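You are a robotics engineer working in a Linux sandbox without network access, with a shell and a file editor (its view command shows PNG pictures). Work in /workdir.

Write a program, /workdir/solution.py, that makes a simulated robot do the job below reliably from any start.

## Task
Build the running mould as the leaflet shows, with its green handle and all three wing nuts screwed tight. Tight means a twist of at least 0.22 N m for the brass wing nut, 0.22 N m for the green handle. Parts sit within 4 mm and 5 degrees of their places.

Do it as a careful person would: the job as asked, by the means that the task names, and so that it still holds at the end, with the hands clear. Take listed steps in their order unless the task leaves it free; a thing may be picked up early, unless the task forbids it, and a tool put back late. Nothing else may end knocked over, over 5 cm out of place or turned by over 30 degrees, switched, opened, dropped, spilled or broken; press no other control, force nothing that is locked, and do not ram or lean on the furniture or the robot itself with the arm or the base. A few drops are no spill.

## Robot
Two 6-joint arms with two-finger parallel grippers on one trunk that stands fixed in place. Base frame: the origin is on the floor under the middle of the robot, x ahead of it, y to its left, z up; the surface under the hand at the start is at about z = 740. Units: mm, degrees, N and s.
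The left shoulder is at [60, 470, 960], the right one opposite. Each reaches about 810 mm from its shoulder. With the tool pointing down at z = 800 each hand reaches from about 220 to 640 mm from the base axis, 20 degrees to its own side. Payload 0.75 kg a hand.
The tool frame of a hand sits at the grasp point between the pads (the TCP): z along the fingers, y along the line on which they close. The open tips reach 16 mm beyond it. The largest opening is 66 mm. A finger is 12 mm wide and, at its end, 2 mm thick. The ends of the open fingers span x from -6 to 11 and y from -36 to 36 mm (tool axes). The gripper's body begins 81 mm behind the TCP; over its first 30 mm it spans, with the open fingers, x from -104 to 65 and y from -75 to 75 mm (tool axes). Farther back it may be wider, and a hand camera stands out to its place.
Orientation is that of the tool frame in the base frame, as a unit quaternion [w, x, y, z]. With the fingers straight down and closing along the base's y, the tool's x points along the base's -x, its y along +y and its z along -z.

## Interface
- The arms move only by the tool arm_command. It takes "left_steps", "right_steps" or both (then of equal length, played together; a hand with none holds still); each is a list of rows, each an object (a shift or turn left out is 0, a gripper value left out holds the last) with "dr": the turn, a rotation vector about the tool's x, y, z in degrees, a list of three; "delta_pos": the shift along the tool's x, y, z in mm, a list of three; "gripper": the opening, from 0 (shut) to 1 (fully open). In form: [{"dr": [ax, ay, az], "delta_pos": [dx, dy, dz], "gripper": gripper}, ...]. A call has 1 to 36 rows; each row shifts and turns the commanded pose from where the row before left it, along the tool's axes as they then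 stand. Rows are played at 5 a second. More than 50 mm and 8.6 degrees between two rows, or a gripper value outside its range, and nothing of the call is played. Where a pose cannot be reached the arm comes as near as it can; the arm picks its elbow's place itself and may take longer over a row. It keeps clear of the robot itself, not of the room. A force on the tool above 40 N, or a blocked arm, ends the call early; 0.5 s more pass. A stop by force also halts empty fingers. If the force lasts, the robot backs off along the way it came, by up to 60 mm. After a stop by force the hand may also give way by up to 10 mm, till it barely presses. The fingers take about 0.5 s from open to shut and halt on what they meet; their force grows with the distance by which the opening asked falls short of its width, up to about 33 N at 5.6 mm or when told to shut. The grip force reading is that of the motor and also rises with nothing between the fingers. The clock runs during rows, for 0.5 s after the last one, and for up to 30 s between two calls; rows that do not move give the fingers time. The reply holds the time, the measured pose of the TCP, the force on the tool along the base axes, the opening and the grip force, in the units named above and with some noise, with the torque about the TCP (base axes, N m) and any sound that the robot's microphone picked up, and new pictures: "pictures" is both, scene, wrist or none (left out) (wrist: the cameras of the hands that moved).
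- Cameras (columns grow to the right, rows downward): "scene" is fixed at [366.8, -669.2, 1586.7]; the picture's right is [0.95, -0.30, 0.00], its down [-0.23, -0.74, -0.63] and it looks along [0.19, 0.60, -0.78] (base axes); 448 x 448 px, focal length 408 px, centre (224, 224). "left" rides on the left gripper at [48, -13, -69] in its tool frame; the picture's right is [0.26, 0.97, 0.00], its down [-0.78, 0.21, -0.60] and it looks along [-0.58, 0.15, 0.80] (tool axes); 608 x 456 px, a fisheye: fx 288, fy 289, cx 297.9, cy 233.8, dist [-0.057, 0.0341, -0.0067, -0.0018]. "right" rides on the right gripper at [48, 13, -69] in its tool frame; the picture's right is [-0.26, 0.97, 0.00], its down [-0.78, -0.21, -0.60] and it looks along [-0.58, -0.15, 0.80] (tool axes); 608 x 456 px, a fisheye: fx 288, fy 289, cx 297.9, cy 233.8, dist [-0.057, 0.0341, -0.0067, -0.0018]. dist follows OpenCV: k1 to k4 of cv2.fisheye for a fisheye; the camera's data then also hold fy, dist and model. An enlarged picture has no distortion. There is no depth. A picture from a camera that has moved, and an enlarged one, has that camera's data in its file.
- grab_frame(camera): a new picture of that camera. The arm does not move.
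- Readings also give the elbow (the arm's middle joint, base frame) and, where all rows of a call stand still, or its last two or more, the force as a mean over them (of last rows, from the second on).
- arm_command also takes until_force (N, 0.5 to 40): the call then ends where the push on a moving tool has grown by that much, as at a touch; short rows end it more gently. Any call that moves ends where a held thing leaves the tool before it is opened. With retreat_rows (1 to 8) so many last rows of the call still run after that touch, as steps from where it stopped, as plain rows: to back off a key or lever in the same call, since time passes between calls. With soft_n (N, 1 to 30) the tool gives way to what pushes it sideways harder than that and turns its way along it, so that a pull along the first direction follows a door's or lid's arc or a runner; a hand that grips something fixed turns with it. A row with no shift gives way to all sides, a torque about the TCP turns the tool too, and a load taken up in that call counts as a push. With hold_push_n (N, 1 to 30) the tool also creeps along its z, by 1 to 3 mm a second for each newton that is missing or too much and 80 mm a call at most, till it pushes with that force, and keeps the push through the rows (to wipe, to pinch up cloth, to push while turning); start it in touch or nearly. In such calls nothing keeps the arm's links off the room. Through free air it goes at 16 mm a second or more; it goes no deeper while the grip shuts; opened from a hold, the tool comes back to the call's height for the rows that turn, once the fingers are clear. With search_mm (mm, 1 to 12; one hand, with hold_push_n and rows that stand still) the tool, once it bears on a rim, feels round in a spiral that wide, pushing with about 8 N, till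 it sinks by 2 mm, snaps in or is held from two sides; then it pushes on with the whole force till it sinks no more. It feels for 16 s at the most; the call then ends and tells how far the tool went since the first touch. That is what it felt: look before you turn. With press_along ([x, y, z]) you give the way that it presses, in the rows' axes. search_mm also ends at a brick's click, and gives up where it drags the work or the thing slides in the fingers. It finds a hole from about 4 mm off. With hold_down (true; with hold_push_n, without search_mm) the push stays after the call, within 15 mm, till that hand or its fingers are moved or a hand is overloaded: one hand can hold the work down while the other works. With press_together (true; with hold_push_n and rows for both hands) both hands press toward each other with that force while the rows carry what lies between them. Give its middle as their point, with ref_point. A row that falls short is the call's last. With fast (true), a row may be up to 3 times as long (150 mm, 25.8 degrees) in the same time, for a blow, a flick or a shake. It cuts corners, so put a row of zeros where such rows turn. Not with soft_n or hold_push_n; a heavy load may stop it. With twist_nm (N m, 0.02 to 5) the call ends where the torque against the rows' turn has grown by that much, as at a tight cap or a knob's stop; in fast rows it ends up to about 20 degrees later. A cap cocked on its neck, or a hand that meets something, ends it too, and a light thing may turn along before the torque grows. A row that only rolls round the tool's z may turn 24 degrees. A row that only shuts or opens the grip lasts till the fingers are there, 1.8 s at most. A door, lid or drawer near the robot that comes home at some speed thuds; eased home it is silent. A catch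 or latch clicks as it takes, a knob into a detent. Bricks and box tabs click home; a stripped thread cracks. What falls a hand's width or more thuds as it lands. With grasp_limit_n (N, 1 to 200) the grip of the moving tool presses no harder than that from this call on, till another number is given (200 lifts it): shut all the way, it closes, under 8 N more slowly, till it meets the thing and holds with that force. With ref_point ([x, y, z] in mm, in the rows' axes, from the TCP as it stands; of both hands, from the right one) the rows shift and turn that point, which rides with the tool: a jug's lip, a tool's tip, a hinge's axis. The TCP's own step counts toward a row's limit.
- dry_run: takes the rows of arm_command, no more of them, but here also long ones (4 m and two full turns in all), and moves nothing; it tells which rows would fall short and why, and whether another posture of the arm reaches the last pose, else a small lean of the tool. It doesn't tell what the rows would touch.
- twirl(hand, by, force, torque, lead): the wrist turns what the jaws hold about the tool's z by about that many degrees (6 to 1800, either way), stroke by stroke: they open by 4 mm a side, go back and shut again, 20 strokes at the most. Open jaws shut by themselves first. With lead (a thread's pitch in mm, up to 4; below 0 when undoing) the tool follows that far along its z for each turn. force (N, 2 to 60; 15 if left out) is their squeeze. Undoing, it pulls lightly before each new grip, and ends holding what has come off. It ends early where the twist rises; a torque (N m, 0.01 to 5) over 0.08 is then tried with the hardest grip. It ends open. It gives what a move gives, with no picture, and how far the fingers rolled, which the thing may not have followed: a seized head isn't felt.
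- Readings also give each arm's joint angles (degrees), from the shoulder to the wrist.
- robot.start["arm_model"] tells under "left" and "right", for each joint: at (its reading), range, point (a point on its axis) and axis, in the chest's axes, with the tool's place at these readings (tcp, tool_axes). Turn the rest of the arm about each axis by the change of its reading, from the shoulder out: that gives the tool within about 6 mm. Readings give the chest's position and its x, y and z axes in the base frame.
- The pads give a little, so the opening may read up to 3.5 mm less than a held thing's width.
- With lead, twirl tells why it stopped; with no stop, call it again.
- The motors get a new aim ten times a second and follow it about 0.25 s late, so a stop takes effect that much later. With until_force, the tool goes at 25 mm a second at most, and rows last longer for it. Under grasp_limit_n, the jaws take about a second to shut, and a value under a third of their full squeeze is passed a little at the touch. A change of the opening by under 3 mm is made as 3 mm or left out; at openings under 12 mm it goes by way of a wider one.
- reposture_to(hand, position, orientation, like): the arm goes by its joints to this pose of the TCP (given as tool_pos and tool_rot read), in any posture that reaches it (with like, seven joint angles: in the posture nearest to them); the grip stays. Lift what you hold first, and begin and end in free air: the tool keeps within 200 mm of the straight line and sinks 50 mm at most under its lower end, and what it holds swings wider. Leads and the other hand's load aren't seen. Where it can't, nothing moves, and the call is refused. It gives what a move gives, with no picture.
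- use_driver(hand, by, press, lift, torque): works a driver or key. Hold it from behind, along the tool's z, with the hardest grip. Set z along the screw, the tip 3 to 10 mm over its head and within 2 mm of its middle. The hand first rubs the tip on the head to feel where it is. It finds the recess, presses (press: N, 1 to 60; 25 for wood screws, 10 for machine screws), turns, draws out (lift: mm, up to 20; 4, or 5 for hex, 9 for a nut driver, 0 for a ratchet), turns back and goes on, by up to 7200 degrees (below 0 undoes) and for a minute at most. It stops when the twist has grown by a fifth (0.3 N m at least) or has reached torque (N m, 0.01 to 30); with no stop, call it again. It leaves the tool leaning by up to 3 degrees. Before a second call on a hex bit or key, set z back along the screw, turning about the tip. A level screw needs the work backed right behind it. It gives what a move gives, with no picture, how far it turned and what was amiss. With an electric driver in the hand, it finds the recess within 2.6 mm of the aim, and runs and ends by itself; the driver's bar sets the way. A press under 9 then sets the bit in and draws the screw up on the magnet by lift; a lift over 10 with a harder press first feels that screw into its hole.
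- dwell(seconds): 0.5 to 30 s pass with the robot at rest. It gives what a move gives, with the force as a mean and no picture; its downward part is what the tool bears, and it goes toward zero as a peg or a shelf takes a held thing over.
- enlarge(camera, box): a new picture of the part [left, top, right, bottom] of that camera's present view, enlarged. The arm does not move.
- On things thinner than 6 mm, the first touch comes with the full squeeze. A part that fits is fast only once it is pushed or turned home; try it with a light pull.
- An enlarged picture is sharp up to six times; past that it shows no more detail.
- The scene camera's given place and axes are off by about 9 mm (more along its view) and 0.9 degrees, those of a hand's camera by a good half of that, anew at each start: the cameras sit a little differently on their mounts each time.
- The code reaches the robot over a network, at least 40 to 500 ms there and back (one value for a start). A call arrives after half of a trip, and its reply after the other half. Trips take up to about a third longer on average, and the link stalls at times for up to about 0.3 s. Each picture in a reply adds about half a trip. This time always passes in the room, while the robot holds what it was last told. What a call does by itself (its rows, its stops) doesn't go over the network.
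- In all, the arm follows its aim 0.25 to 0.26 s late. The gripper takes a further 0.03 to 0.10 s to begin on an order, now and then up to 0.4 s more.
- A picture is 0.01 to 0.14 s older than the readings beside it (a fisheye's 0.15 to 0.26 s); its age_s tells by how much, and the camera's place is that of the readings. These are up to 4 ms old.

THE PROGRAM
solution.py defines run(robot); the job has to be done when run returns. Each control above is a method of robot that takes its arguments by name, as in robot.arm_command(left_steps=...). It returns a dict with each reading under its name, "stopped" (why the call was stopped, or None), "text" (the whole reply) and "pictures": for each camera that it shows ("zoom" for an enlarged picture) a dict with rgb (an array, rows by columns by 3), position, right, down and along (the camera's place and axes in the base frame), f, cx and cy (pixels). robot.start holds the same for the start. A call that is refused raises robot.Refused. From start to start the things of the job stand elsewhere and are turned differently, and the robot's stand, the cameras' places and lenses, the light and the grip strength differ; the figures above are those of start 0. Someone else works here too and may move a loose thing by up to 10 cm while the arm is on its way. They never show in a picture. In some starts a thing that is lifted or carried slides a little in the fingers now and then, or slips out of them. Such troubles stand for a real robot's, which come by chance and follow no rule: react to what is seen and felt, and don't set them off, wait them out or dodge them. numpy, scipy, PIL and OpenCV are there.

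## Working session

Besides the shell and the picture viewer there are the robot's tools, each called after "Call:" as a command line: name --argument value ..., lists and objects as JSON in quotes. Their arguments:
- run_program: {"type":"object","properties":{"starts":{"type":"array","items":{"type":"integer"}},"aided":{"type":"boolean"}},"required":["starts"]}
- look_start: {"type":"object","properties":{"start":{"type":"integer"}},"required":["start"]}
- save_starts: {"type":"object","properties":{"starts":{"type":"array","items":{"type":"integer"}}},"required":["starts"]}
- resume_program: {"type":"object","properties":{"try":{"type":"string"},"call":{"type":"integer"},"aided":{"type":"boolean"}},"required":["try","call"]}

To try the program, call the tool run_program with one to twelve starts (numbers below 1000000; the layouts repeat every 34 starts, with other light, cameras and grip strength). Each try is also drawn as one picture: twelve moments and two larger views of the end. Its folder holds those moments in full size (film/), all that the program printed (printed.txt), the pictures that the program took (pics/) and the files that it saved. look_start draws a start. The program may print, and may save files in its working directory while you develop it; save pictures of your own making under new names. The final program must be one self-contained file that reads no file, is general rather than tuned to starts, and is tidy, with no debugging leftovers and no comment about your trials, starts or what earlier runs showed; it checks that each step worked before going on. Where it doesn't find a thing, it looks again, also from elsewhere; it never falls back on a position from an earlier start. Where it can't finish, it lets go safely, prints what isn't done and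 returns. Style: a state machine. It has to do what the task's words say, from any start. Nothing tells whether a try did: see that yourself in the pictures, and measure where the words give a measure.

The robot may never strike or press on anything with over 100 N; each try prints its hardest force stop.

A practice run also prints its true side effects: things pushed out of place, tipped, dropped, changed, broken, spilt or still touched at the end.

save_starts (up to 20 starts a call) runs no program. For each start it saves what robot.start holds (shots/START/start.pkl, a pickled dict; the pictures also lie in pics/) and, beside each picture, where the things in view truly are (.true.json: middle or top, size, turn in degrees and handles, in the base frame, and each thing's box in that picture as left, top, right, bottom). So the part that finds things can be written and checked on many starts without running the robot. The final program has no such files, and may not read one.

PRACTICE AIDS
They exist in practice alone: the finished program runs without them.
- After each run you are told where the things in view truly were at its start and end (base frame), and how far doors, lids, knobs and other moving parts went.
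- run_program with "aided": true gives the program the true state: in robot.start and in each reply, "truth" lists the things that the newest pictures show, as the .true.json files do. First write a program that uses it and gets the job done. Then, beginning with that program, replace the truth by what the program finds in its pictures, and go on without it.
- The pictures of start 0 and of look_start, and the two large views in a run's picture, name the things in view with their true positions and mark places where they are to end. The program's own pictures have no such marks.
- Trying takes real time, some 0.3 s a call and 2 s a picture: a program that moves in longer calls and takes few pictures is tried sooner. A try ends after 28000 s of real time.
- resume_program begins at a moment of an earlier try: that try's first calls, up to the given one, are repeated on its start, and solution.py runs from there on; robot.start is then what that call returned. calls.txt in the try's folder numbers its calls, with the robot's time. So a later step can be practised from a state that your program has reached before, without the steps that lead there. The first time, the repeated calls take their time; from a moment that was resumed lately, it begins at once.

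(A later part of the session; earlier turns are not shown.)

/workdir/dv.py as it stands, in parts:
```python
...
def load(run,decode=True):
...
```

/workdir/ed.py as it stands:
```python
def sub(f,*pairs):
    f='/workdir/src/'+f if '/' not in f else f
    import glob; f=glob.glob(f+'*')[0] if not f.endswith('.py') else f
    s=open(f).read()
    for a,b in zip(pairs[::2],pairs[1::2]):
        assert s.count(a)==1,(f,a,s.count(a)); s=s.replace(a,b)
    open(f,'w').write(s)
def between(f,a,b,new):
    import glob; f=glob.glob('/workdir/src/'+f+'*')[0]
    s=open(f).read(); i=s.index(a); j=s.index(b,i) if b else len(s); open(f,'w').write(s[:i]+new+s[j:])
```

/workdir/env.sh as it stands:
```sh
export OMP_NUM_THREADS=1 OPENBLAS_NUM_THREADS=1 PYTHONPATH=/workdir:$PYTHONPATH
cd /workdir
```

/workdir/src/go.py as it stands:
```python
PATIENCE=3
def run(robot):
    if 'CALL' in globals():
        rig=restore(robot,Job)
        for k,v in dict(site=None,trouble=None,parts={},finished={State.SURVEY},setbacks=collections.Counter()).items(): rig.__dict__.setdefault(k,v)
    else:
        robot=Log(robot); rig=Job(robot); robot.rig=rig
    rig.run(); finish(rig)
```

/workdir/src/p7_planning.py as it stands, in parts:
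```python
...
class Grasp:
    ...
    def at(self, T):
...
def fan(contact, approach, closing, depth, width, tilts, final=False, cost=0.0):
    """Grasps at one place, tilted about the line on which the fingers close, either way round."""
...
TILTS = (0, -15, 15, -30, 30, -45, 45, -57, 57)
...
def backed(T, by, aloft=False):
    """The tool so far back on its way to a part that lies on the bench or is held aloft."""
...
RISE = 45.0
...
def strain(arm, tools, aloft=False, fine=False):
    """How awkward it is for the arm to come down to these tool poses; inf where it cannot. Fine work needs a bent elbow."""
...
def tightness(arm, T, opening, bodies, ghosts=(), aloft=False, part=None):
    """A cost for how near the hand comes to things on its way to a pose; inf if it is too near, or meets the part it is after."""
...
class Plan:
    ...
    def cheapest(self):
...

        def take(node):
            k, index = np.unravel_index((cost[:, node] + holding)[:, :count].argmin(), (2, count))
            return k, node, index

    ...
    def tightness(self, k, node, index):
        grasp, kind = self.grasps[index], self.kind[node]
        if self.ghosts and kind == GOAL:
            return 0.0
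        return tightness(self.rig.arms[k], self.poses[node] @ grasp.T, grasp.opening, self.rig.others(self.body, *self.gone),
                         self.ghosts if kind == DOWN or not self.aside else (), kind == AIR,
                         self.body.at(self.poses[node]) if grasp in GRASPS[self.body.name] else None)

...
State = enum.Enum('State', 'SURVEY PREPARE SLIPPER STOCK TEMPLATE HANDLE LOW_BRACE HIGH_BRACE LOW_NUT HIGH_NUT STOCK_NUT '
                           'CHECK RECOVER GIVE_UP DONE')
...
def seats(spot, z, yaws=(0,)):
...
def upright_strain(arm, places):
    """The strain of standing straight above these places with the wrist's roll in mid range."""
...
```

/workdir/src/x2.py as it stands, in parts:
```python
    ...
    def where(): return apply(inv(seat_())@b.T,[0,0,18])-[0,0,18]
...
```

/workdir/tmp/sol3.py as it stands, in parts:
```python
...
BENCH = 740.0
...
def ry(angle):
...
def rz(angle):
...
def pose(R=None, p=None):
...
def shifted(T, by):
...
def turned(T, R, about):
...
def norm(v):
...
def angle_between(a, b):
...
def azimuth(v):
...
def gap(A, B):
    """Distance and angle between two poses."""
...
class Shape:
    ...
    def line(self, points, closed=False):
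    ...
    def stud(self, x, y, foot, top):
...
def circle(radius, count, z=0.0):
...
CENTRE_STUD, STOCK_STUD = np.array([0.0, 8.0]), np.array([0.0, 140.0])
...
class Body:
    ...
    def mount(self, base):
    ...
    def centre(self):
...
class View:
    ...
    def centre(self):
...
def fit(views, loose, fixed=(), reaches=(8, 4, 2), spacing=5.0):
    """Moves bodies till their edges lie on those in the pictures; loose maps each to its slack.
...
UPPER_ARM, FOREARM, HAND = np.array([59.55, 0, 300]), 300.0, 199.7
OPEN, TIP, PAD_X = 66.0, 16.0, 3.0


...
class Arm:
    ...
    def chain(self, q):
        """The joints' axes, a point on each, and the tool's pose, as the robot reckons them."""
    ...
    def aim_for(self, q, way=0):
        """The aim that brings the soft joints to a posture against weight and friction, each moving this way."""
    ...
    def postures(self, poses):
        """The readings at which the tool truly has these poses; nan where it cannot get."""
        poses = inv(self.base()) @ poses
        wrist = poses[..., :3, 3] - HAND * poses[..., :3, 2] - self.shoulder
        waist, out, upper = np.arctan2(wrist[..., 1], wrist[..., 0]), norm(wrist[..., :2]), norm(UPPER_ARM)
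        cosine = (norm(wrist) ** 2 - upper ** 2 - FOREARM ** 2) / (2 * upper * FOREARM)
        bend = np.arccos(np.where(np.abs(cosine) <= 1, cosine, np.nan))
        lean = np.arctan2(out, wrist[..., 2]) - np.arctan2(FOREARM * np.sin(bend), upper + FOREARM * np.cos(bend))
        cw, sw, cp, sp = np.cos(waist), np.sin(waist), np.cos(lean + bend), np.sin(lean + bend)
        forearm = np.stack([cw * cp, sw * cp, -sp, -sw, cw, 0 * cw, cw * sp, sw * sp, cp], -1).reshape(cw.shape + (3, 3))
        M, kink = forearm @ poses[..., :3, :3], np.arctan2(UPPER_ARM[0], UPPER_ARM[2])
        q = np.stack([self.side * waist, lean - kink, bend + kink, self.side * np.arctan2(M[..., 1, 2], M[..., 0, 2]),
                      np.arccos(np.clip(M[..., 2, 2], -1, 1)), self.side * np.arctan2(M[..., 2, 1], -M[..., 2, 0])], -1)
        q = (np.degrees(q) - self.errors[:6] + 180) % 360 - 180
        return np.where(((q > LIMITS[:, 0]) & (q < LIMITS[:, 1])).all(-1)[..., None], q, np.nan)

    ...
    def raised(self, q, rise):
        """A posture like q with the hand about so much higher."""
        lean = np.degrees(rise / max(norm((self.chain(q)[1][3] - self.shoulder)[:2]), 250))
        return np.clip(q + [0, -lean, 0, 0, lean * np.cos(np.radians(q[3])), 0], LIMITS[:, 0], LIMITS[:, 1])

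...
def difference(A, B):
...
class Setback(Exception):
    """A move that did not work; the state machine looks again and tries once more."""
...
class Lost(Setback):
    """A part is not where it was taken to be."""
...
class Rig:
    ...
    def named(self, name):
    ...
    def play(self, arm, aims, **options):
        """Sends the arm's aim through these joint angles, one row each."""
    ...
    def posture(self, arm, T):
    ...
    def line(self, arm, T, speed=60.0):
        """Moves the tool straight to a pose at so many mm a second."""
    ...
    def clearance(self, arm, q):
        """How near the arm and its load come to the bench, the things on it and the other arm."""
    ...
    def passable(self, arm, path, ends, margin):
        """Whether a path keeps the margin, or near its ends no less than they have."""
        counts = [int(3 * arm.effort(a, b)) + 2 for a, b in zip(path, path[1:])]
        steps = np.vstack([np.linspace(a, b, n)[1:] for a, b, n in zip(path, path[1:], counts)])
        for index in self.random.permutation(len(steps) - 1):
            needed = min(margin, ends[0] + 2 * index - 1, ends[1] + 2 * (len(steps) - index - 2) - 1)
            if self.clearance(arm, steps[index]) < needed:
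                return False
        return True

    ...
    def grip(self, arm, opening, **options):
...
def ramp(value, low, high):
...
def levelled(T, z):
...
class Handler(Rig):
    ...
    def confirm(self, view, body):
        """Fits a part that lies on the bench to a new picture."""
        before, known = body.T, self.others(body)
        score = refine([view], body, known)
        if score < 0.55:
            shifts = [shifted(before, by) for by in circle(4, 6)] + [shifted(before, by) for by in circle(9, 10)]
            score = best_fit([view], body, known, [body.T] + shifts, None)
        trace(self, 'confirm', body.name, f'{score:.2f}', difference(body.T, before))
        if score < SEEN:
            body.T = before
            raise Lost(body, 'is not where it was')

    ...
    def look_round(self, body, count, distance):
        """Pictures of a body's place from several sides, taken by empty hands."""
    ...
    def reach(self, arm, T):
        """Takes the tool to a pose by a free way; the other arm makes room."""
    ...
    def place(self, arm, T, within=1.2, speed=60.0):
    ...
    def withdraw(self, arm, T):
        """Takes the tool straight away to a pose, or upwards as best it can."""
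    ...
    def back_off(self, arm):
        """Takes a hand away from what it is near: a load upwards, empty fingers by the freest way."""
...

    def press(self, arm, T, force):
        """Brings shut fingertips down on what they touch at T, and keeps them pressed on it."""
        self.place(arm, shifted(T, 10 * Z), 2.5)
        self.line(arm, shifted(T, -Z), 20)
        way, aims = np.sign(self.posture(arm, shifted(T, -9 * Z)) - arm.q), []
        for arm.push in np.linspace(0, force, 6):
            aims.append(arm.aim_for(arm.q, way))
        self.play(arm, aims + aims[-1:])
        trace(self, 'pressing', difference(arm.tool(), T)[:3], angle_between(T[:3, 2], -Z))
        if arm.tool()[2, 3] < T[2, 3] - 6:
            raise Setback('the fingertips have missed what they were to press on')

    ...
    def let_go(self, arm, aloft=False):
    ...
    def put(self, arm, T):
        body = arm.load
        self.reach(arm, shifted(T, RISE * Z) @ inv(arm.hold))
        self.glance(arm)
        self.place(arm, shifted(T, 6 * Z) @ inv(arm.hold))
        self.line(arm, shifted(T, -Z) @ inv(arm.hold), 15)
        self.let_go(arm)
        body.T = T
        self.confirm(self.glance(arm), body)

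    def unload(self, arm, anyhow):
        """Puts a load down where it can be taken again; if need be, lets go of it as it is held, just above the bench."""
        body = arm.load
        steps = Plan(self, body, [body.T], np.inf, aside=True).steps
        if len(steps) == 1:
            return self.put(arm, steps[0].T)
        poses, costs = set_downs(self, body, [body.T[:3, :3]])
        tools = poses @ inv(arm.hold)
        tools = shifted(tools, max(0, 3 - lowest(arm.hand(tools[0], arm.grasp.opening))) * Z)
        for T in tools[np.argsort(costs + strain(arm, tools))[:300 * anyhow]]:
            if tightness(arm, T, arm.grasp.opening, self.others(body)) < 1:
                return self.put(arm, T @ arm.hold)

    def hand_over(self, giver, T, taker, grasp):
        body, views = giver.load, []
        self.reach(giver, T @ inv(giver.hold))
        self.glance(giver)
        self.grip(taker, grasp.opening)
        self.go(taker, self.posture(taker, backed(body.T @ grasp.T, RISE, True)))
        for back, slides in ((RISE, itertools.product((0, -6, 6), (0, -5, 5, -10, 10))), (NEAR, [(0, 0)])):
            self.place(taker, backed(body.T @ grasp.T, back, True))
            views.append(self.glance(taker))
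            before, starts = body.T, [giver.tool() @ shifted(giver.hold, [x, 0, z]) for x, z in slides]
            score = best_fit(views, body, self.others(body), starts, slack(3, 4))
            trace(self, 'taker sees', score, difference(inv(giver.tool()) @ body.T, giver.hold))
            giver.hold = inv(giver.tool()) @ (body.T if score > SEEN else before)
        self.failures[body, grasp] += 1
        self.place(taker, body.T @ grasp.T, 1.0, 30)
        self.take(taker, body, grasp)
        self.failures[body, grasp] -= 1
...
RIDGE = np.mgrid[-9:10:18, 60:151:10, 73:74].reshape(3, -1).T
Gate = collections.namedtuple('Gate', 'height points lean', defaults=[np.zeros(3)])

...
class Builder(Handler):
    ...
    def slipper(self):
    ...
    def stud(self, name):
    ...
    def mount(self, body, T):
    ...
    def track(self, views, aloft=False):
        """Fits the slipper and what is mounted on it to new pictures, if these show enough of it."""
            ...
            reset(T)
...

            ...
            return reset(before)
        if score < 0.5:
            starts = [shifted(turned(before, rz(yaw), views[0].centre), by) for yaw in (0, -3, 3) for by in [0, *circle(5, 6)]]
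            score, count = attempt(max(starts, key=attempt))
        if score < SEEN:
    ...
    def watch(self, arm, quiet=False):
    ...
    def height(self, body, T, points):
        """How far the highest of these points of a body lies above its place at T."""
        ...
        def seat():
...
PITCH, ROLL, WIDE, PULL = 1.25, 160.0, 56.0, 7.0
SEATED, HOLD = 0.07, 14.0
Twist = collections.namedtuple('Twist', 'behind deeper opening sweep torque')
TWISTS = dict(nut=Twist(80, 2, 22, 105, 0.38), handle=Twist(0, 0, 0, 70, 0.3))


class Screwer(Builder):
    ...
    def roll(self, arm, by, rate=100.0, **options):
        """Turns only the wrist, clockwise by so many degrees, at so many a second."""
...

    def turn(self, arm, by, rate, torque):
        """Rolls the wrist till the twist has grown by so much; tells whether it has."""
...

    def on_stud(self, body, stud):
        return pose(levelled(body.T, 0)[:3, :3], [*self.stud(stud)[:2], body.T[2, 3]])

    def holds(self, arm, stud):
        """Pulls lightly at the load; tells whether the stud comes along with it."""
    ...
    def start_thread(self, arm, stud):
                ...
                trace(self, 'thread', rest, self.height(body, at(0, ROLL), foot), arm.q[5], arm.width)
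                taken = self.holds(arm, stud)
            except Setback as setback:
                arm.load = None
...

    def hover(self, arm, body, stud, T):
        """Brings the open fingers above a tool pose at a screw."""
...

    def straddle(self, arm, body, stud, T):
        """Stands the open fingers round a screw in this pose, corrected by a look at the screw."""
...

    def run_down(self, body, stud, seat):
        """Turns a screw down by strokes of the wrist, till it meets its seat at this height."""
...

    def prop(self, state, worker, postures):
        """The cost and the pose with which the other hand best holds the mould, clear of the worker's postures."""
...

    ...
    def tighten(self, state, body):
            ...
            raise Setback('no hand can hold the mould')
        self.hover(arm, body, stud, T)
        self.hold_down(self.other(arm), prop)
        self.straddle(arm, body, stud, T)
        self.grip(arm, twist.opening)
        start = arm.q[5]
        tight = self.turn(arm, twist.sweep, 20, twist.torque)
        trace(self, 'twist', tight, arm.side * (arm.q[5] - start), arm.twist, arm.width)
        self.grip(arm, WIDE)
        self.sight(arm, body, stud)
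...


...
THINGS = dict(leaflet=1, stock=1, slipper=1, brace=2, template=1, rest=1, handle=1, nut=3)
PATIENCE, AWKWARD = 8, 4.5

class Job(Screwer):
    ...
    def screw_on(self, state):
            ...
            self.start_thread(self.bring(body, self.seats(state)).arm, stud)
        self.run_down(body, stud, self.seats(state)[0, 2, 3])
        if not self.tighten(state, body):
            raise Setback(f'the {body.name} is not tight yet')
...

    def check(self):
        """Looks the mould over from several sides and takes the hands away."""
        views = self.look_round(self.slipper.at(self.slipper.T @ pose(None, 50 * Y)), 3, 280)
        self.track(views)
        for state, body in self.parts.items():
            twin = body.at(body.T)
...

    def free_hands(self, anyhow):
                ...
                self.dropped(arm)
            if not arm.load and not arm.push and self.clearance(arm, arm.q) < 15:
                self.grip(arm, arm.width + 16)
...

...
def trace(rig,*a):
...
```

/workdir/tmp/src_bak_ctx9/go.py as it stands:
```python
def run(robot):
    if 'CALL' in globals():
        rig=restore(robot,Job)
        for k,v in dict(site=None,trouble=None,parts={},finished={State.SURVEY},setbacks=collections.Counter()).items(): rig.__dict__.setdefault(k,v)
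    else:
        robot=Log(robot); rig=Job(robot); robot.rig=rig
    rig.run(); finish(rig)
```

View /workdir/runs/039_start3/film.png

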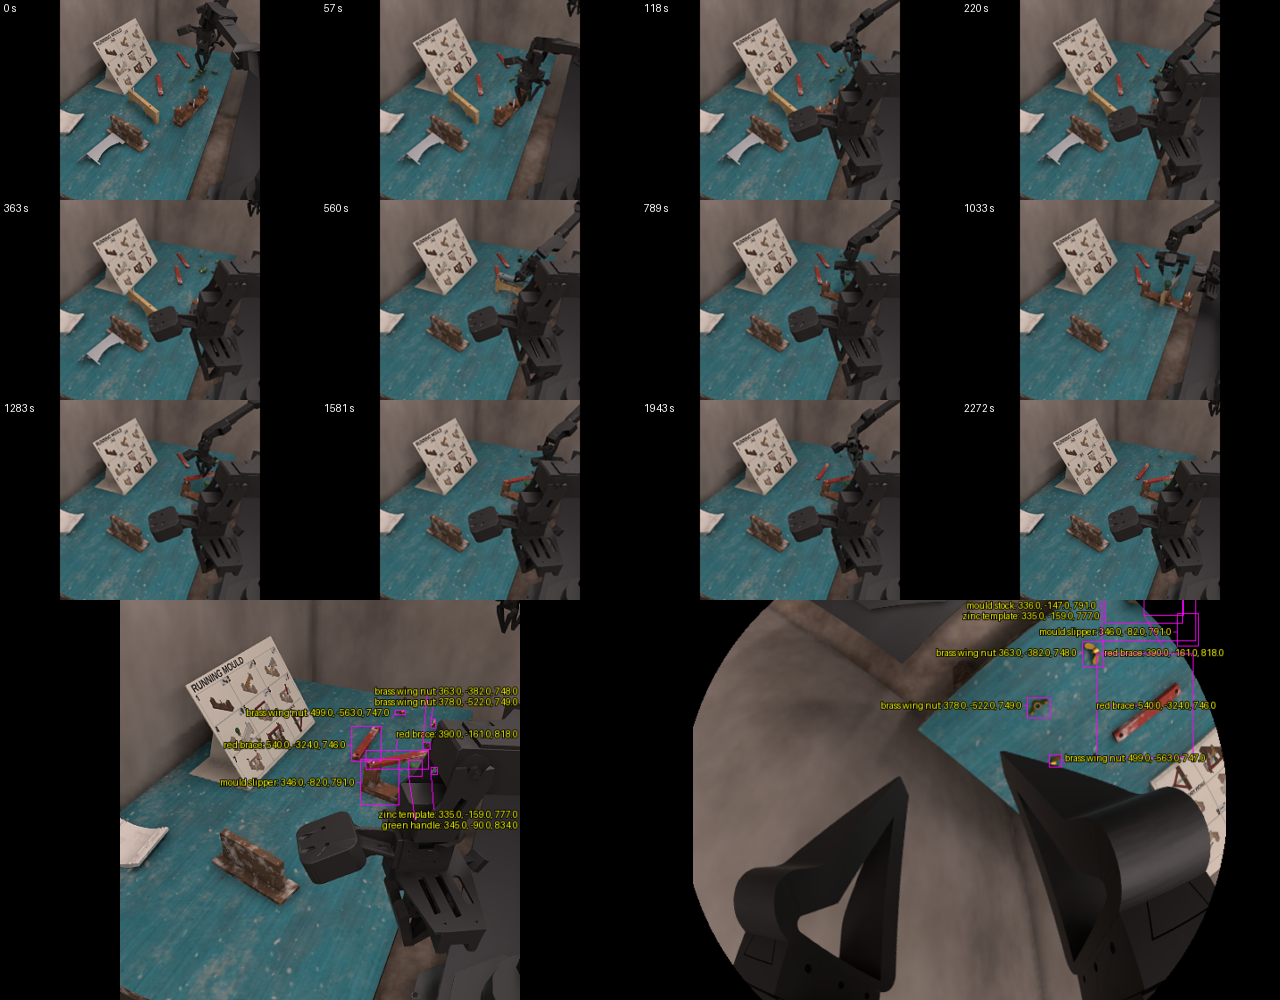

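```bash
. /workdir/env.sh; cd /workdir; cat > t_h1.py <<'E'
from lib import *
L=dv.load('039_start3',False)
for d in L:
    if 415<=d['_n']<=462 or 538<=d['_n']<=572:
        t={x['name']:x for x in d.get('truth') or []}
        g=lambda k:(t[k]['centre'],t[k]['yaw']) if k in t else None
        kw={k:v for k,v in d['_kw'].items() if 'steps' not in k}
        print(d['_n'],d['_name'][:4],kw,d.get('right_width'),d.get('right_joint angles',[0])[-1],d.get('right_wrist_torque'),g('green handle'),g('mould slipper'),g('mould stock'),(d.get('stopped') or '')[:130])
print([d for d in L if d['_n']==575][0]['text'][-700:])
E
python t_h1.py
```

```text
415 grab {'camera': 'right'} None 0 None ([347.0, -88.0, 838.0], 170.0) ([339.0, -86.0, 791.0], -100.0) ([403.0, -97.0, 791.0], -100.0) 
416 arm_ {} 56.2 157.9 [0.02, 0.06, 0.03] ([347.0, -88.0, 838.0], 170.0) ([339.0, -86.0, 791.0], -100.0) ([403.0, -97.0, 791.0], -100.0) 
417 arm_ {} 56.2 -156.4 [-0.07, 0.02, -0.04] ([347.0, -88.0, 838.0], 170.0) ([339.0, -86.0, 791.0], -100.0) ([403.0, -97.0, 791.0], -100.0) 
418 arm_ {} 56.2 -156.6 [-0.09, -0.02, -0.02] ([347.0, -88.0, 838.0], 170.0) ([339.0, -86.0, 791.0], -100.0) ([403.0, -97.0, 791.0], -100.0) 
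419 grab {'camera': 'right'} None 0 None ([347.0, -88.0, 838.0], 170.0) ([339.0, -86.0, 791.0], -100.0) ([403.0, -97.0, 791.0], -100.0) 
420 arm_ {} 56.2 -158.8 [0.07, -0.04, -0.02] ([347.0, -88.0, 838.0], 170.0) ([339.0, -86.0, 791.0], -100.0) ([403.0, -97.0, 791.0], -100.0) 
421 arm_ {} 56.2 -158.8 [-0.08, 0.01, -0.05] ([347.0, -88.0, 838.0], 170.0) ([339.0, -86.0, 791.0], -100.0) ([403.0, -97.0, 791.0], -100.0) 
422 arm_ {} 34.3 -158.8 [0.04, 0.12, 0.0] ([347.0, -88.0, 838.0], 170.0) ([339.0, -86.0, 791.0], -100.0) ([403.0, -97.0, 791.0], -100.0) 
423 arm_ {'twist_nm': 0.07} 34.3 159.1 [-0.02, 0.04, 0.07] ([346.0, -87.0, 837.0], -148.0) ([338.0, -86.0, 792.0], -102.0) ([402.0, -98.0, 792.0], -100.0) 
424 arm_ {} 56.4 159.4 [-0.09, 0.01, 0.08] ([346.0, -87.0, 837.0], -148.0) ([338.0, -86.0, 791.0], -102.0) ([402.0, -97.0, 791.0], -101.0) 
425 arm_ {} 56.4 -155.3 [0.01, -0.09, -0.06] ([346.0, -87.0, 837.0], -148.0) ([338.0, -86.0, 791.0], -102.0) ([402.0, -97.0, 791.0], -101.0) 
426 arm_ {} 56.4 -155.3 [0.05, -0.09, -0.08] ([346.0, -87.0, 837.0], -148.0) ([338.0, -86.0, 791.0], -102.0) ([402.0, -97.0, 791.0], -101.0) 
427 grab {'camera': 'right'} None 0 None ([346.0, -87.0, 837.0], -148.0) ([338.0, -86.0, 791.0], -102.0) ([402.0, -97.0, 791.0], -101.0) 
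428 arm_ {} 56.4 -154.5 [-0.01, 0.08, 0.04] ([346.0, -87.0, 837.0], -148.0) ([338.0, -86.0, 791.0], -102.0) ([402.0, -97.0, 791.0], -101.0) 
429 arm_ {} 56.4 -154.2 [0.07, 0.0, 0.03] ([346.0, -87.0, 837.0], -148.0) ([338.0, -86.0, 791.0], -102.0) ([402.0, -97.0, 791.0], -101.0) 
430 arm_ {} 34.3 -154.2 [-0.12, 0.1, 0.01] ([346.0, -87.0, 837.0], -148.0) ([338.0, -86.0, 791.0], -102.0) ([402.0, -97.0, 791.0], -101.0) 
431 arm_ {'twist_nm': 0.07} 34.3 159.6 [0.15, -0.07, 0.06] ([345.0, -88.0, 836.0], -101.0) ([337.0, -86.0, 792.0], -103.0) ([401.0, -99.0, 792.0], -101.0) 
432 arm_ {} 56.2 159.6 [0.02, -0.04, 0.08] ([345.0, -87.0, 836.0], -102.0) ([337.0, -85.0, 791.0], -103.0) ([401.0, -98.0, 791.0], -102.0) 
433 arm_ {} 56.2 -154.7 [-0.06, 0.05, -0.09] ([345.0, -87.0, 836.0], -102.0) ([337.0, -85.0, 791.0], -103.0) ([401.0, -98.0, 791.0], -102.0) 
434 arm_ {} 56.2 -154.7 [-0.04, 0.05, -0.1] ([345.0, -87.0, 836.0], -102.0) ([337.0, -85.0, 791.0], -103.0) ([401.0, -98.0, 791.0], -102.0) 
435 grab {'camera': 'right'} None 0 None ([345.0, -87.0, 836.0], -102.0) ([337.0, -85.0, 791.0], -103.0) ([401.0, -98.0, 791.0], -102.0) 
436 arm_ {} 56.2 -156.0 [-0.06, 0.01, 0.07] ([345.0, -87.0, 836.0], -102.0) ([337.0, -85.0, 791.0], -103.0) ([401.0, -98.0, 791.0], -102.0) 
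437 arm_ {} 56.2 -156.1 [-0.04, -0.03, 0.04] ([345.0, -87.0, 836.0], -102.0) ([337.0, -85.0, 791.0], -103.0) ([401.0, -98.0, 791.0], -102.0) 
438 arm_ {} 34.3 -156.1 [-0.13, 0.06, 0.0] ([345.0, -87.0, 836.0], -101.0) ([337.0, -85.0, 791.0], -103.0) ([401.0, -98.0, 791.0], -102.0) 
439 arm_ {'twist_nm': 0.07} 34.3 159.3 [-0.02, 0.04, 0.06] ([344.0, -87.0, 835.0], -57.0) ([336.0, -84.0, 792.0], -112.0) ([398.0, -107.0, 792.0], -110.0) 
440 arm_ {'twist_nm': 0.07} 34.3 159.4 [-0.06, -0.02, 0.1] ([344.0, -87.0, 835.0], -57.0) ([337.0, -84.0, 791.0], -112.0) ([398.0, -106.0, 791.0], -110.0) 
441 arm_ {} 56.4 159.8 [0.07, -0.02, 0.03] ([344.0, -87.0, 835.0], -57.0) ([337.0, -84.0, 791.0], -112.0) ([398.0, -106.0, 791.0], -110.0) 
442 arm_ {} 56.4 -155.0 [-0.05, 0.01, -0.05] ([344.0, -87.0, 835.0], -57.0) ([337.0, -84.0, 791.0], -112.0) ([398.0, -106.0, 791.0], -110.0) 
443 arm_ {} 56.4 -155.1 [-0.04, -0.05, -0.07] ([344.0, -87.0, 835.0], -57.0) ([337.0, -84.0, 791.0], -112.0) ([398.0, -106.0, 791.0], -110.0) 
444 grab {'camera': 'right'} None 0 None ([344.0, -87.0, 835.0], -57.0) ([337.0, -84.0, 791.0], -112.0) ([398.0, -106.0, 791.0], -110.0) 
445 arm_ {} 56.4 -151.2 [0.05, -0.05, 0.0] ([344.0, -87.0, 835.0], -57.0) ([337.0, -84.0, 791.0], -112.0) ([398.0, -106.0, 791.0], -110.0) 
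446 arm_ {} 56.4 -151.2 [0.07, -0.01, 0.01] ([344.0, -87.0, 835.0], -57.0) ([337.0, -84.0, 791.0], -112.0) ([398.0, -106.0, 791.0], -110.0) 
447 arm_ {} 34.1 -151.2 [-0.06, -0.13, -0.02] ([344.0, -88.0, 835.0], -57.0) ([337.0, -85.0, 791.0], -111.0) ([398.0, -107.0, 791.0], -110.0) 
448 arm_ {'twist_nm': 0.07} 34.1 127.2 [0.13, -0.1, -0.19] ([344.0, -89.0, 834.0], 25.0) ([345.0, -81.0, 791.0], 171.0) ([337.0, -145.0, 791.0], 173.0) stopped in row 32 (right hand): the torque grew by the amount asked; the commanded pose is now the measured one
449 arm_ {} 56.2 126.4 [0.07, -0.02, 0.0] ([344.0, -89.0, 834.0], 25.0) ([345.0, -81.0, 791.0], 171.0) ([337.0, -145.0, 791.0], 173.0) 
450 arm_ {} 56.2 125.7 [0.02, -0.02, 0.01] ([344.0, -89.0, 834.0], 25.0) ([345.0, -81.0, 791.0], 171.0) ([337.0, -145.0, 791.0], 173.0) 
451 arm_ {} 56.2 124.9 [0.02, -0.07, -0.03] ([344.0, -89.0, 834.0], 25.0) ([345.0, -81.0, 791.0], 171.0) ([337.0, -145.0, 791.0], 173.0) 
452 arm_ {} 56.2 124.9 [0.01, -0.03, 0.0] ([344.0, -89.0, 834.0], 25.0) ([345.0, -81.0, 791.0], 171.0) ([337.0, -145.0, 791.0], 173.0) 
453 repo {'hand': 'right', 'position': [345.9468567949502, -88.55091302087072, 929.4913127379019], 'like': [52.579847258825836, 25.530200874091925, 0.0, 79.13194668294182, 1.3975987557433742, 74.35433185142578, 124.91259972984534], 'orientation': [-0.011581354424971473, 0.5926402374781118, 0.8053355311100749, 0.008837617508351856]} 56.2 124.9 [0.0, -0.09, 0.01] ([344.0, -89.0, 834.0], 25.0) ([345.0, -81.0, 791.0], 171.0) ([337.0, -145.0, 791.0], 173.0) 
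454 arm_ {} 56.2 -121.4 [-0.06, 0.03, -0.04] ([344.0, -89.0, 834.0], 25.0) ([345.0, -81.0, 791.0], 171.0) ([337.0, -145.0, 791.0], 173.0) 
455 arm_ {} 56.2 -157.7 [-0.04, 0.03, 0.01] ([344.0, -89.0, 834.0], 25.0) ([345.0, -81.0, 791.0], 171.0) ([337.0, -145.0, 791.0], 173.0) 
456 arm_ {} 56.2 -157.7 [0.03, -0.05, 0.03] ([344.0, -89.0, 834.0], 25.0) ([345.0, -81.0, 791.0], 171.0) ([337.0, -145.0, 791.0], 173.0) 
457 arm_ {} 56.2 -157.7 [0.04, -0.05, 0.03] ([344.0, -89.0, 834.0], 25.0) ([345.0, -81.0, 791.0], 171.0) ([337.0, -145.0, 791.0], 173.0) 
458 arm_ {} 56.2 -157.7 [0.01, -0.06, 0.0] ([344.0, -89.0, 834.0], 25.0) ([345.0, -81.0, 791.0], 171.0) ([337.0, -145.0, 791.0], 173.0) 
459 arm_ {} 56.2 -157.7 [0.0, -0.02, 0.02] ([344.0, -89.0, 834.0], 25.0) ([345.0, -81.0, 791.0], 171.0) ([337.0, -145.0, 791.0], 173.0) 
460 arm_ {} 56.2 -157.7 [0.0, 0.01, 0.01] ([344.0, -89.0, 834.0], 25.0) ([345.0, -81.0, 791.0], 171.0) ([337.0, -145.0, 791.0], 173.0) 
461 arm_ {} 56.2 -157.7 [0.02, 0.0, 0.03] ([344.0, -89.0, 834.0], 25.0) ([345.0, -81.0, 791.0], 171.0) ([337.0, -145.0, 791.0], 173.0) 
462 arm_ {} 56.2 -157.7 [-0.02, -0.06, -0.01] ([344.0, -89.0, 834.0], 25.0) ([345.0, -81.0, 791.0], 171.0) ([337.0, -145.0, 791.0], 173.0) 
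538 grab {'camera': 'right'} None 0 None ([344.0, -89.0, 834.0], 25.0) ([345.0, -81.0, 791.0], 171.0) ([337.0, -145.0, 791.0], 173.0) 
539 arm_ {} 56.2 -150.7 [0.04, 0.02, 0.06] ([344.0, -89.0, 834.0], 25.0) ([345.0, -81.0, 791.0], 171.0) ([337.0, -145.0, 791.0], 173.0) 
540 arm_ {} 56.2 -150.7 [-0.07, 0.0, 0.01] ([344.0, -89.0, 834.0], 25.0) ([345.0, -81.0, 791.0], 171.0) ([337.0, -145.0, 791.0], 173.0) 
541 grab {'camera': 'right'} None 0 None ([344.0, -89.0, 834.0], 25.0) ([345.0, -81.0, 791.0], 171.0) ([337.0, -145.0, 791.0], 173.0) 
542 arm_ {} 56.2 -149.8 [0.02, -0.06, 0.03] ([344.0, -89.0, 834.0], 25.0) ([345.0, -81.0, 791.0], 171.0) ([337.0, -145.0, 791.0], 173.0) 
543 arm_ {} 34.3 -149.8 [-0.12, -0.04, -0.01] ([344.0, -89.0, 834.0], 25.0) ([345.0, -81.0, 791.0], 171.0) ([337.0, -146.0, 791.0], 173.0) 
544 arm_ {'twist_nm': 0.07} 34.3 -147.3 [0.03, 0.06, -0.2] ([344.0, -90.0, 834.0], 22.0) ([346.0, -82.0, 791.0], 170.0) ([337.0, -147.0, 791.0], 172.0) stopped in row 2 (right hand): the torque grew by the amount asked; the commanded pose is now the measured one
545 arm_ {} 56.4 -148.1 [0.06, 0.0, 0.03] ([344.0, -90.0, 834.0], 22.0) ([346.0, -82.0, 791.0], 170.0) ([337.0, -147.0, 791.0], 172.0) 
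546 arm_ {} 56.4 -148.9 [0.04, -0.07, -0.04] ([344.0, -90.0, 834.0], 22.0) ([346.0, -82.0, 791.0], 170.0) ([337.0, -147.0, 791.0], 172.0) 
547 arm_ {} 56.4 -149.7 [-0.03, -0.03, -0.09] ([344.0, -90.0, 834.0], 22.0) ([346.0, -82.0, 791.0], 170.0) ([337.0, -147.0, 791.0], 172.0) 
548 arm_ {} 56.4 -149.7 [-0.07, -0.01, -0.07] ([344.0, -90.0, 834.0], 22.0) ([346.0, -82.0, 791.0], 170.0) ([337.0, -147.0, 791.0], 172.0) 
549 repo {'hand': 'right', 'position': [344.4709625535188, -90.50464549179024, 928.7701227902517], 'like': [52.640285793518174, 24.924879047590323, 0.0, 80.2603450001326, 1.2488400817280394, 73.58358507271168, -149.70630242260938], 'orientation': [-0.01497179062002643, 0.981505727092884, 0.19084320456196957, 0.001106545081539642]} 56.4 -149.7 [-0.04, 0.01, -0.02] ([344.0, -90.0, 834.0], 22.0) ([346.0, -82.0, 791.0], 170.0) ([337.0, -147.0, 791.0], 172.0) 
550 arm_ {} 56.4 -42.6 [-0.08, 0.02, 0.08] ([344.0, -90.0, 834.0], 22.0) ([346.0, -82.0, 791.0], 170.0) ([337.0, -147.0, 791.0], 172.0) 
551 arm_ {} 56.4 -42.6 [-0.09, 0.02, 0.11] ([344.0, -90.0, 834.0], 22.0) ([346.0, -82.0, 791.0], 170.0) ([337.0, -147.0, 791.0], 172.0) 
552 arm_ {} 56.4 -42.6 [-0.04, 0.01, 0.04] ([344.0, -90.0, 834.0], 22.0) ([346.0, -82.0, 791.0], 170.0) ([337.0, -147.0, 791.0], 172.0) 
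553 arm_ {} 56.4 -42.6 [-0.01, 0.02, 0.09] ([344.0, -90.0, 834.0], 22.0) ([346.0, -82.0, 791.0], 170.0) ([337.0, -147.0, 791.0], 172.0) 
554 arm_ {} 56.4 -42.6 [-0.09, -0.01, 0.06] ([344.0, -90.0, 834.0], 22.0) ([346.0, -82.0, 791.0], 170.0) ([337.0, -147.0, 791.0], 172.0) 
555 arm_ {} 56.4 -42.6 [-0.02, -0.03, 0.06] ([344.0, -90.0, 834.0], 22.0) ([346.0, -82.0, 791.0], 170.0) ([337.0, -147.0, 791.0], 172.0) 
556 arm_ {} 56.4 -42.6 [-0.01, 0.0, 0.09] ([344.0, -90.0, 834.0], 22.0) ([346.0, -82.0, 791.0], 170.0) ([337.0, -147.0, 791.0], 172.0) 
557 arm_ {} 56.4 -42.6 [-0.04, 0.01, 0.11] ([344.0, -90.0, 834.0], 22.0) ([346.0, -82.0, 791.0], 170.0) ([337.0, -147.0, 791.0], 172.0) 
558 grab {'camera': 'right'} None 0 None ([344.0, -90.0, 834.0], 22.0) ([346.0, -82.0, 791.0], 170.0) ([337.0, -147.0, 791.0], 172.0) 
559 arm_ {} 56.4 -41.3 [-0.03, 0.03, -0.01] ([344.0, -90.0, 834.0], 22.0) ([346.0, -82.0, 791.0], 170.0) ([337.0, -147.0, 791.0], 172.0) 
560 arm_ {} 56.4 -41.3 [-0.12, 0.0, -0.05] ([344.0, -90.0, 834.0], 22.0) ([346.0, -82.0, 791.0], 170.0) ([337.0, -147.0, 791.0], 172.0) 
561 grab {'camera': 'right'} None 0 None ([344.0, -90.0, 834.0], 22.0) ([346.0, -82.0, 791.0], 170.0) ([337.0, -147.0, 791.0], 172.0) 
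562 arm_ {} 56.4 -40.7 [-0.06, -0.01, 0.0] ([344.0, -90.0, 834.0], 22.0) ([346.0, -82.0, 791.0], 170.0) ([337.0, -147.0, 791.0], 172.0) 
563 arm_ {} 56.4 -40.5 [-0.08, 0.02, -0.03] ([344.0, -90.0, 834.0], 22.0) ([346.0, -82.0, 791.0], 170.0) ([337.0, -147.0, 791.0], 172.0) 
564 arm_ {} 56.4 -40.7 [0.08, -0.02, 0.05] ([344.0, -90.0, 834.0], 22.0) ([346.0, -82.0, 791.0], 170.0) ([337.0, -147.0, 791.0], 172.0) 
565 arm_ {} 34.3 -40.7 [0.05, -0.12, 0.02] ([344.0, -90.0, 834.0], 22.0) ([346.0, -82.0, 791.0], 170.0) ([337.0, -147.0, 791.0], 172.0) 
566 arm_ {'twist_nm': 0.3} 34.3 -32.0 [0.13, -0.11, -0.24] ([344.0, -90.0, 834.0], 14.0) ([346.0, -83.0, 791.0], 170.0) ([336.0, -147.0, 791.0], 172.0) stopped in row 3 (right hand): the torque grew by the amount asked; the commanded pose is now the measured one
567 arm_ {} 56.4 -32.3 [0.05, 0.01, -0.12] ([344.0, -90.0, 834.0], 14.0) ([346.0, -83.0, 791.0], 170.0) ([336.0, -147.0, 791.0], 172.0) 
568 arm_ {} 56.4 -32.3 [0.06, 0.01, -0.1] ([344.0, -90.0, 834.0], 14.0) ([346.0, -83.0, 791.0], 170.0) ([336.0, -147.0, 791.0], 172.0) 
569 grab {'camera': 'right'} None 0 None ([344.0, -90.0, 834.0], 14.0) ([346.0, -83.0, 791.0], 170.0) ([336.0, -147.0, 791.0], 172.0) 
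570 arm_ {} 56.4 -32.9 [0.04, -0.06, -0.03] ([344.0, -90.0, 834.0], 14.0) ([346.0, -83.0, 791.0], 170.0) ([336.0, -147.0, 791.0], 172.0) 
571 arm_ {} 56.4 -33.4 [-0.06, 0.03, -0.07] ([344.0, -90.0, 834.0], 14.0) ([346.0, -83.0, 791.0], 170.0) ([336.0, -147.0, 791.0], 172.0) 
572 arm_ {} 56.4 -33.5 [-0.05, -0.03, -0.06] ([344.0, -90.0, 834.0], 14.0) ([346.0, -83.0, 791.0], 170.0) ([336.0, -147.0, 791.0], 172.0) 
ngles: [-50.6, -61.8, 0.0, 116.2, 3.7, 111.9, -13.8]
left_elbow: [-89.9, 288.0, 1154.0]
left hand out of reach, approached as far as the arm can: row 28 (row 28: the arm can't take that pose from this posture; short by 15.0 mm and 1.0 degrees)
right_tool_pos: [343.6, -92.9, 918.6]
right_tool_rot: [-0.006, -0.68, 0.733, 0.009]
right_force: [0.9, 1.0, 0.1]
right_wrist_torque: [-0.07, -0.02, -0.02]
right_width: 41.3
right_grip_force: 0.1
right_joint angles: [52.6, 26.2, 0.0, 80.1, 1.1, 74.2, -33.5]
right_elbow: [173.0, -322.0, 1203.0]
left joints allow a turn about the tool's z of: [160.0, -200.0]
chest position: [-0.0, 0.0, 959.9]
chest axes: [[1.0, 0.0, 0.0], [0.0, 1.0, 0.0], [0.0, 0.0, 1.0]]
```

```bash
. /workdir/env.sh; cd /workdir; python - <<'E'
from ed import *
# waist singularity
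sub('p4',"""        lean = np.degrees(rise / max(norm((self.chain(q)[1][3] - self.shoulder)[:2]), 250))
""","""        points, T = self.chain(q)[1:]
        lean = np.degrees(np.clip(BENCH + 300 - T[2, 3], 0, rise) / max(norm((points[3] - self.shoulder)[:2]), 250))
""","""        bend = np.arccos(np.where(np.abs(cosine) <= 1, cosine, np.nan))
""","""        bend = np.arccos(np.where((np.abs(cosine) <= 1) & (out > OUTREACH), cosine, np.nan))
""","OPEN, TIP, PAD_X = 66.0, 16.0, 3.0\n","OPEN, TIP, PAD_X, OUTREACH = 66.0, 16.0, 3.0, 70.0\n")
sub('p5',"""        for index in self.random.permutation(len(steps) - 1):
""","""        if min((ry(q[1]) @ (UPPER_ARM + ry(q[2]) @ Z * FOREARM))[0] for q in steps) < OUTREACH - 20:
            return False
        for index in self.random.permutation(len(steps) - 1):
""")
between('p8',"    def press(self","    def take(",'''    def lean(self, arm, force):
        """Bears down with this force on what the hand touches or grips."""
        way, aims = bool(force) * np.clip((self.posture(arm, shifted(arm.tool(), -8 * Z)) - arm.q) / 0.2, -1, 1), []
        for arm.push in np.linspace(arm.push, force, 5):
            aims.append(arm.aim_for(arm.q, way))
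        self.play(arm, aims + aims[-1:])

    def press(self, arm, T, force):
        """Brings shut fingertips down on what they touch at T, and keeps them pressed on it."""
        self.place(arm, shifted(T, 10 * Z), 2.5)
        self.line(arm, shifted(T, -Z), 20)
        self.lean(arm, force)
        trace(self, 'pressing', difference(arm.tool(), T)[:3], angle_between(T[:3, 2], -Z))
        if arm.tool()[2, 3] < T[2, 3] - 6:
            raise Setback('the fingertips have missed what they were to press on')

''')
sub('p9_',"""        if score < 0.5:
            starts = [shifted(turned(before, rz(yaw), views[0].centre), by) for yaw in (0, -3, 3) for by in [0, *circle(5, 6)]]
""","""        if score < 0.55:
            pivot = views[0].arm.tool(views[0].q)[:3, 3]
            starts = [shifted(turned(before, rz(yaw), pivot), by) for yaw in (0, -4, 4) for by in [0, *circle(5, 5)]]
            starts += [turned(before, rz(yaw), pivot) for yaw in range(-8, -41, -5)]
""","""        self.let_go(arm)
        self.mount(body, seat())
        self.watch(arm)
""",'''        self.let_go(arm)
        self.mount(body, seat())
        self.watch(arm)

    def overview(self, count):
        """So many pictures of the whole mould from different sides."""
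        views = self.look_round(self.slipper.at(self.slipper.T @ pose(None, 50 * Y + 20 * Z)), count, 250)
        self.track(views)
        return views

    def skew(self):
        """Sees by how many degrees the stock stands askew in the slipper."""
        self.overview(1)
        return azimuth(self.named('stock')[0].seat[:3, 0])

    def square(self, skew):
        """Pinches the far end of the loose stock so that it swings square; the braces do not fit otherwise."""
        def tool(grasp):
            return levelled(self.slipper.T, BENCH) @ seats(CENTRE_STUD, 0, [-BACKLASH * np.sign(skew)])[0] @ grasp.T

        others = self.others(*self.named('stock'), *self.named('template'))
        cost, arm, grasp = min(((strain(arm, tool(grasp)[None], fine=True)[0] + tightness(arm, tool(grasp), grasp.opening, others) + grasp.cost,
                                 arm, grasp) for arm in self.arms for grasp in PINCHES), key=lambda option: option[0])
        if not np.isfinite(cost):
            raise Setback('no hand can set the stock square')
        self.grip(arm, grasp.opening)
        self.reach(arm, backed(tool(grasp), RISE))
        self.watch(arm)
        self.place(arm, tool(grasp), 0.7, 30)
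        self.grip(arm, 0)
        self.grip(arm, grasp.opening)
        self.withdraw(arm, backed(arm.tool(), RISE))
''',"Gate = collections","PINCHES, BACKLASH = fan([0, 140, 64], -Z, X, 8, 23, TILTS[:7]), 0.25\nGate = collections",
"""SEATED, HOLD = 0.07, 14.0
Twist = collections.namedtuple('Twist', 'behind deeper opening sweep torque')
TWISTS = dict(nut=Twist(80, 2, 22, 105, 0.38), handle=Twist(0, 0, 0, 70, 0.3))
""","""HOLD = 14.0
SEATED, TIGHT, ENOUGH = 0.07, 0.52, 0.4
Twist = collections.namedtuple('Twist', 'push behind deeper opening sweep')
TWISTS = dict(nut=Twist(3, 80, 2, 22, 105), handle=Twist(12, 0, 0, 0, 70))
""","""                taken = self.holds(arm, stud)
""","""                taken = self.height(body, at(0, ROLL), foot) < min(rest - 0.7, -2.1) or self.holds(arm, stud)
""")
between('p9_',"    def turn(self","    def on_stud(","")
between('p9_',"    def run_down(","    def prop(",'''    def stroke(self, body, stud, undo=False):
        """Gives a screw one stroke of the wrist, bearing down so that the mould stays put; tells whether it met a stop."""
        arm = min(self.arms, key=lambda arm: upright_strain(arm, body.centre[None] + 15 * Z)[0] + ramp(norm(arm.tool()[:3, 3] - body.centre), 50, 100))
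        stances = self.stances(arm, body, stud, 0, 140)
        if not stances:
            raise Lost(self.slipper, 'is out of reach')
        T = stances[-undo]
        if arm.adrift or gap(arm.tool(), T)[0] > 10:
            self.hover(arm, T)
        self.straddle(arm, body, stud, T)
        self.grip(arm, 0)
        self.lean(arm, TWISTS[body.name].push)
        start, near, stopped = arm.side * arm.q[5], body.T[2, 3] < self.stud(stud)[2] - 4.7, False
        try:
            self.roll(arm, -150 if undo else ROLL - start, 45 if near else 100, twist_nm=1 if undo else SEATED)
        except Stopped as stop:
            stopped = True
            if 'torque' not in str(stop):
                raise
        rolled = arm.side * arm.q[5] - start
        trace(self, 'stroke', start, rolled, stopped, arm.twist, arm.width)
        self.mount(body, shifted(body.T @ pose(rz(-rolled)), -rolled / 360 * PITCH * Z))
        self.lean(arm, 0)
        self.grip(arm, WIDE)
        if stopped or undo:
            self.back_off(arm)
        return stopped

    def run_down(self, body, stud, seat):
        """Turns a screw down till it meets its seat at this height."""
        if not any(self.stroke(body, stud) and body.T[2, 3] < seat + 1.2 for _ in range(14)):
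            raise Setback(f'the {body.name} does not come down on its seat')

''')
sub('p9_',"def hover(self, arm, body, stud, T):","def hover(self, arm, T):","        self.hover(arm, body, stud, T)\n        self.hold_down","        self.hover(arm, T)\n        self.hold_down",
"""        start = arm.q[5]
        tight = self.turn(arm, twist.sweep, 20, twist.torque)
        trace(self, 'twist', tight, arm.side * (arm.q[5] - start), arm.twist, arm.width)
""","""        start, most = arm.q[5], 0.0
        while most < TIGHT and arm.side * (arm.q[5] - start) < twist.sweep - 5:
            self.roll(arm, 4 if arm.twist > 0.17 else 8, 20)
            most = max(most, arm.twist)
            trace(self, 'twist', arm.side * (arm.q[5] - start), arm.twist, arm.width)
""","        return tight\n","        return most > ENOUGH\n")
sub('p9z',"""        self.run_down(body, stud, self.seats(state)[0, 2, 3])
""","""        for attempt in range(5):
            self.run_down(body, stud, self.seats(state)[0, 2, 3])
            skew = self.skew() if state is State.HANDLE and attempt < 4 else 0
            if abs(skew) < SQUARE + 0.1 * attempt:
                break
            self.stroke(body, stud, undo=True)
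            self.square(skew)
""","PATIENCE, AWKWARD = 8, 4.5","PATIENCE, AWKWARD, SQUARE = 8, 4.5, 0.55",
"""        views = self.look_round(self.slipper.at(self.slipper.T @ pose(None, 50 * Y)), 3, 280)
        self.track(views)
""","""        views = self.overview(3)
""","if not arm.load and not arm.push and self.clearance(arm, arm.q) < 15:","if not arm.load and arm.width > 3 and self.clearance(arm, arm.q) < 15:")
E
python mk.py src/go.py 038_start3 384
```

```text
5955 bytes of state
```

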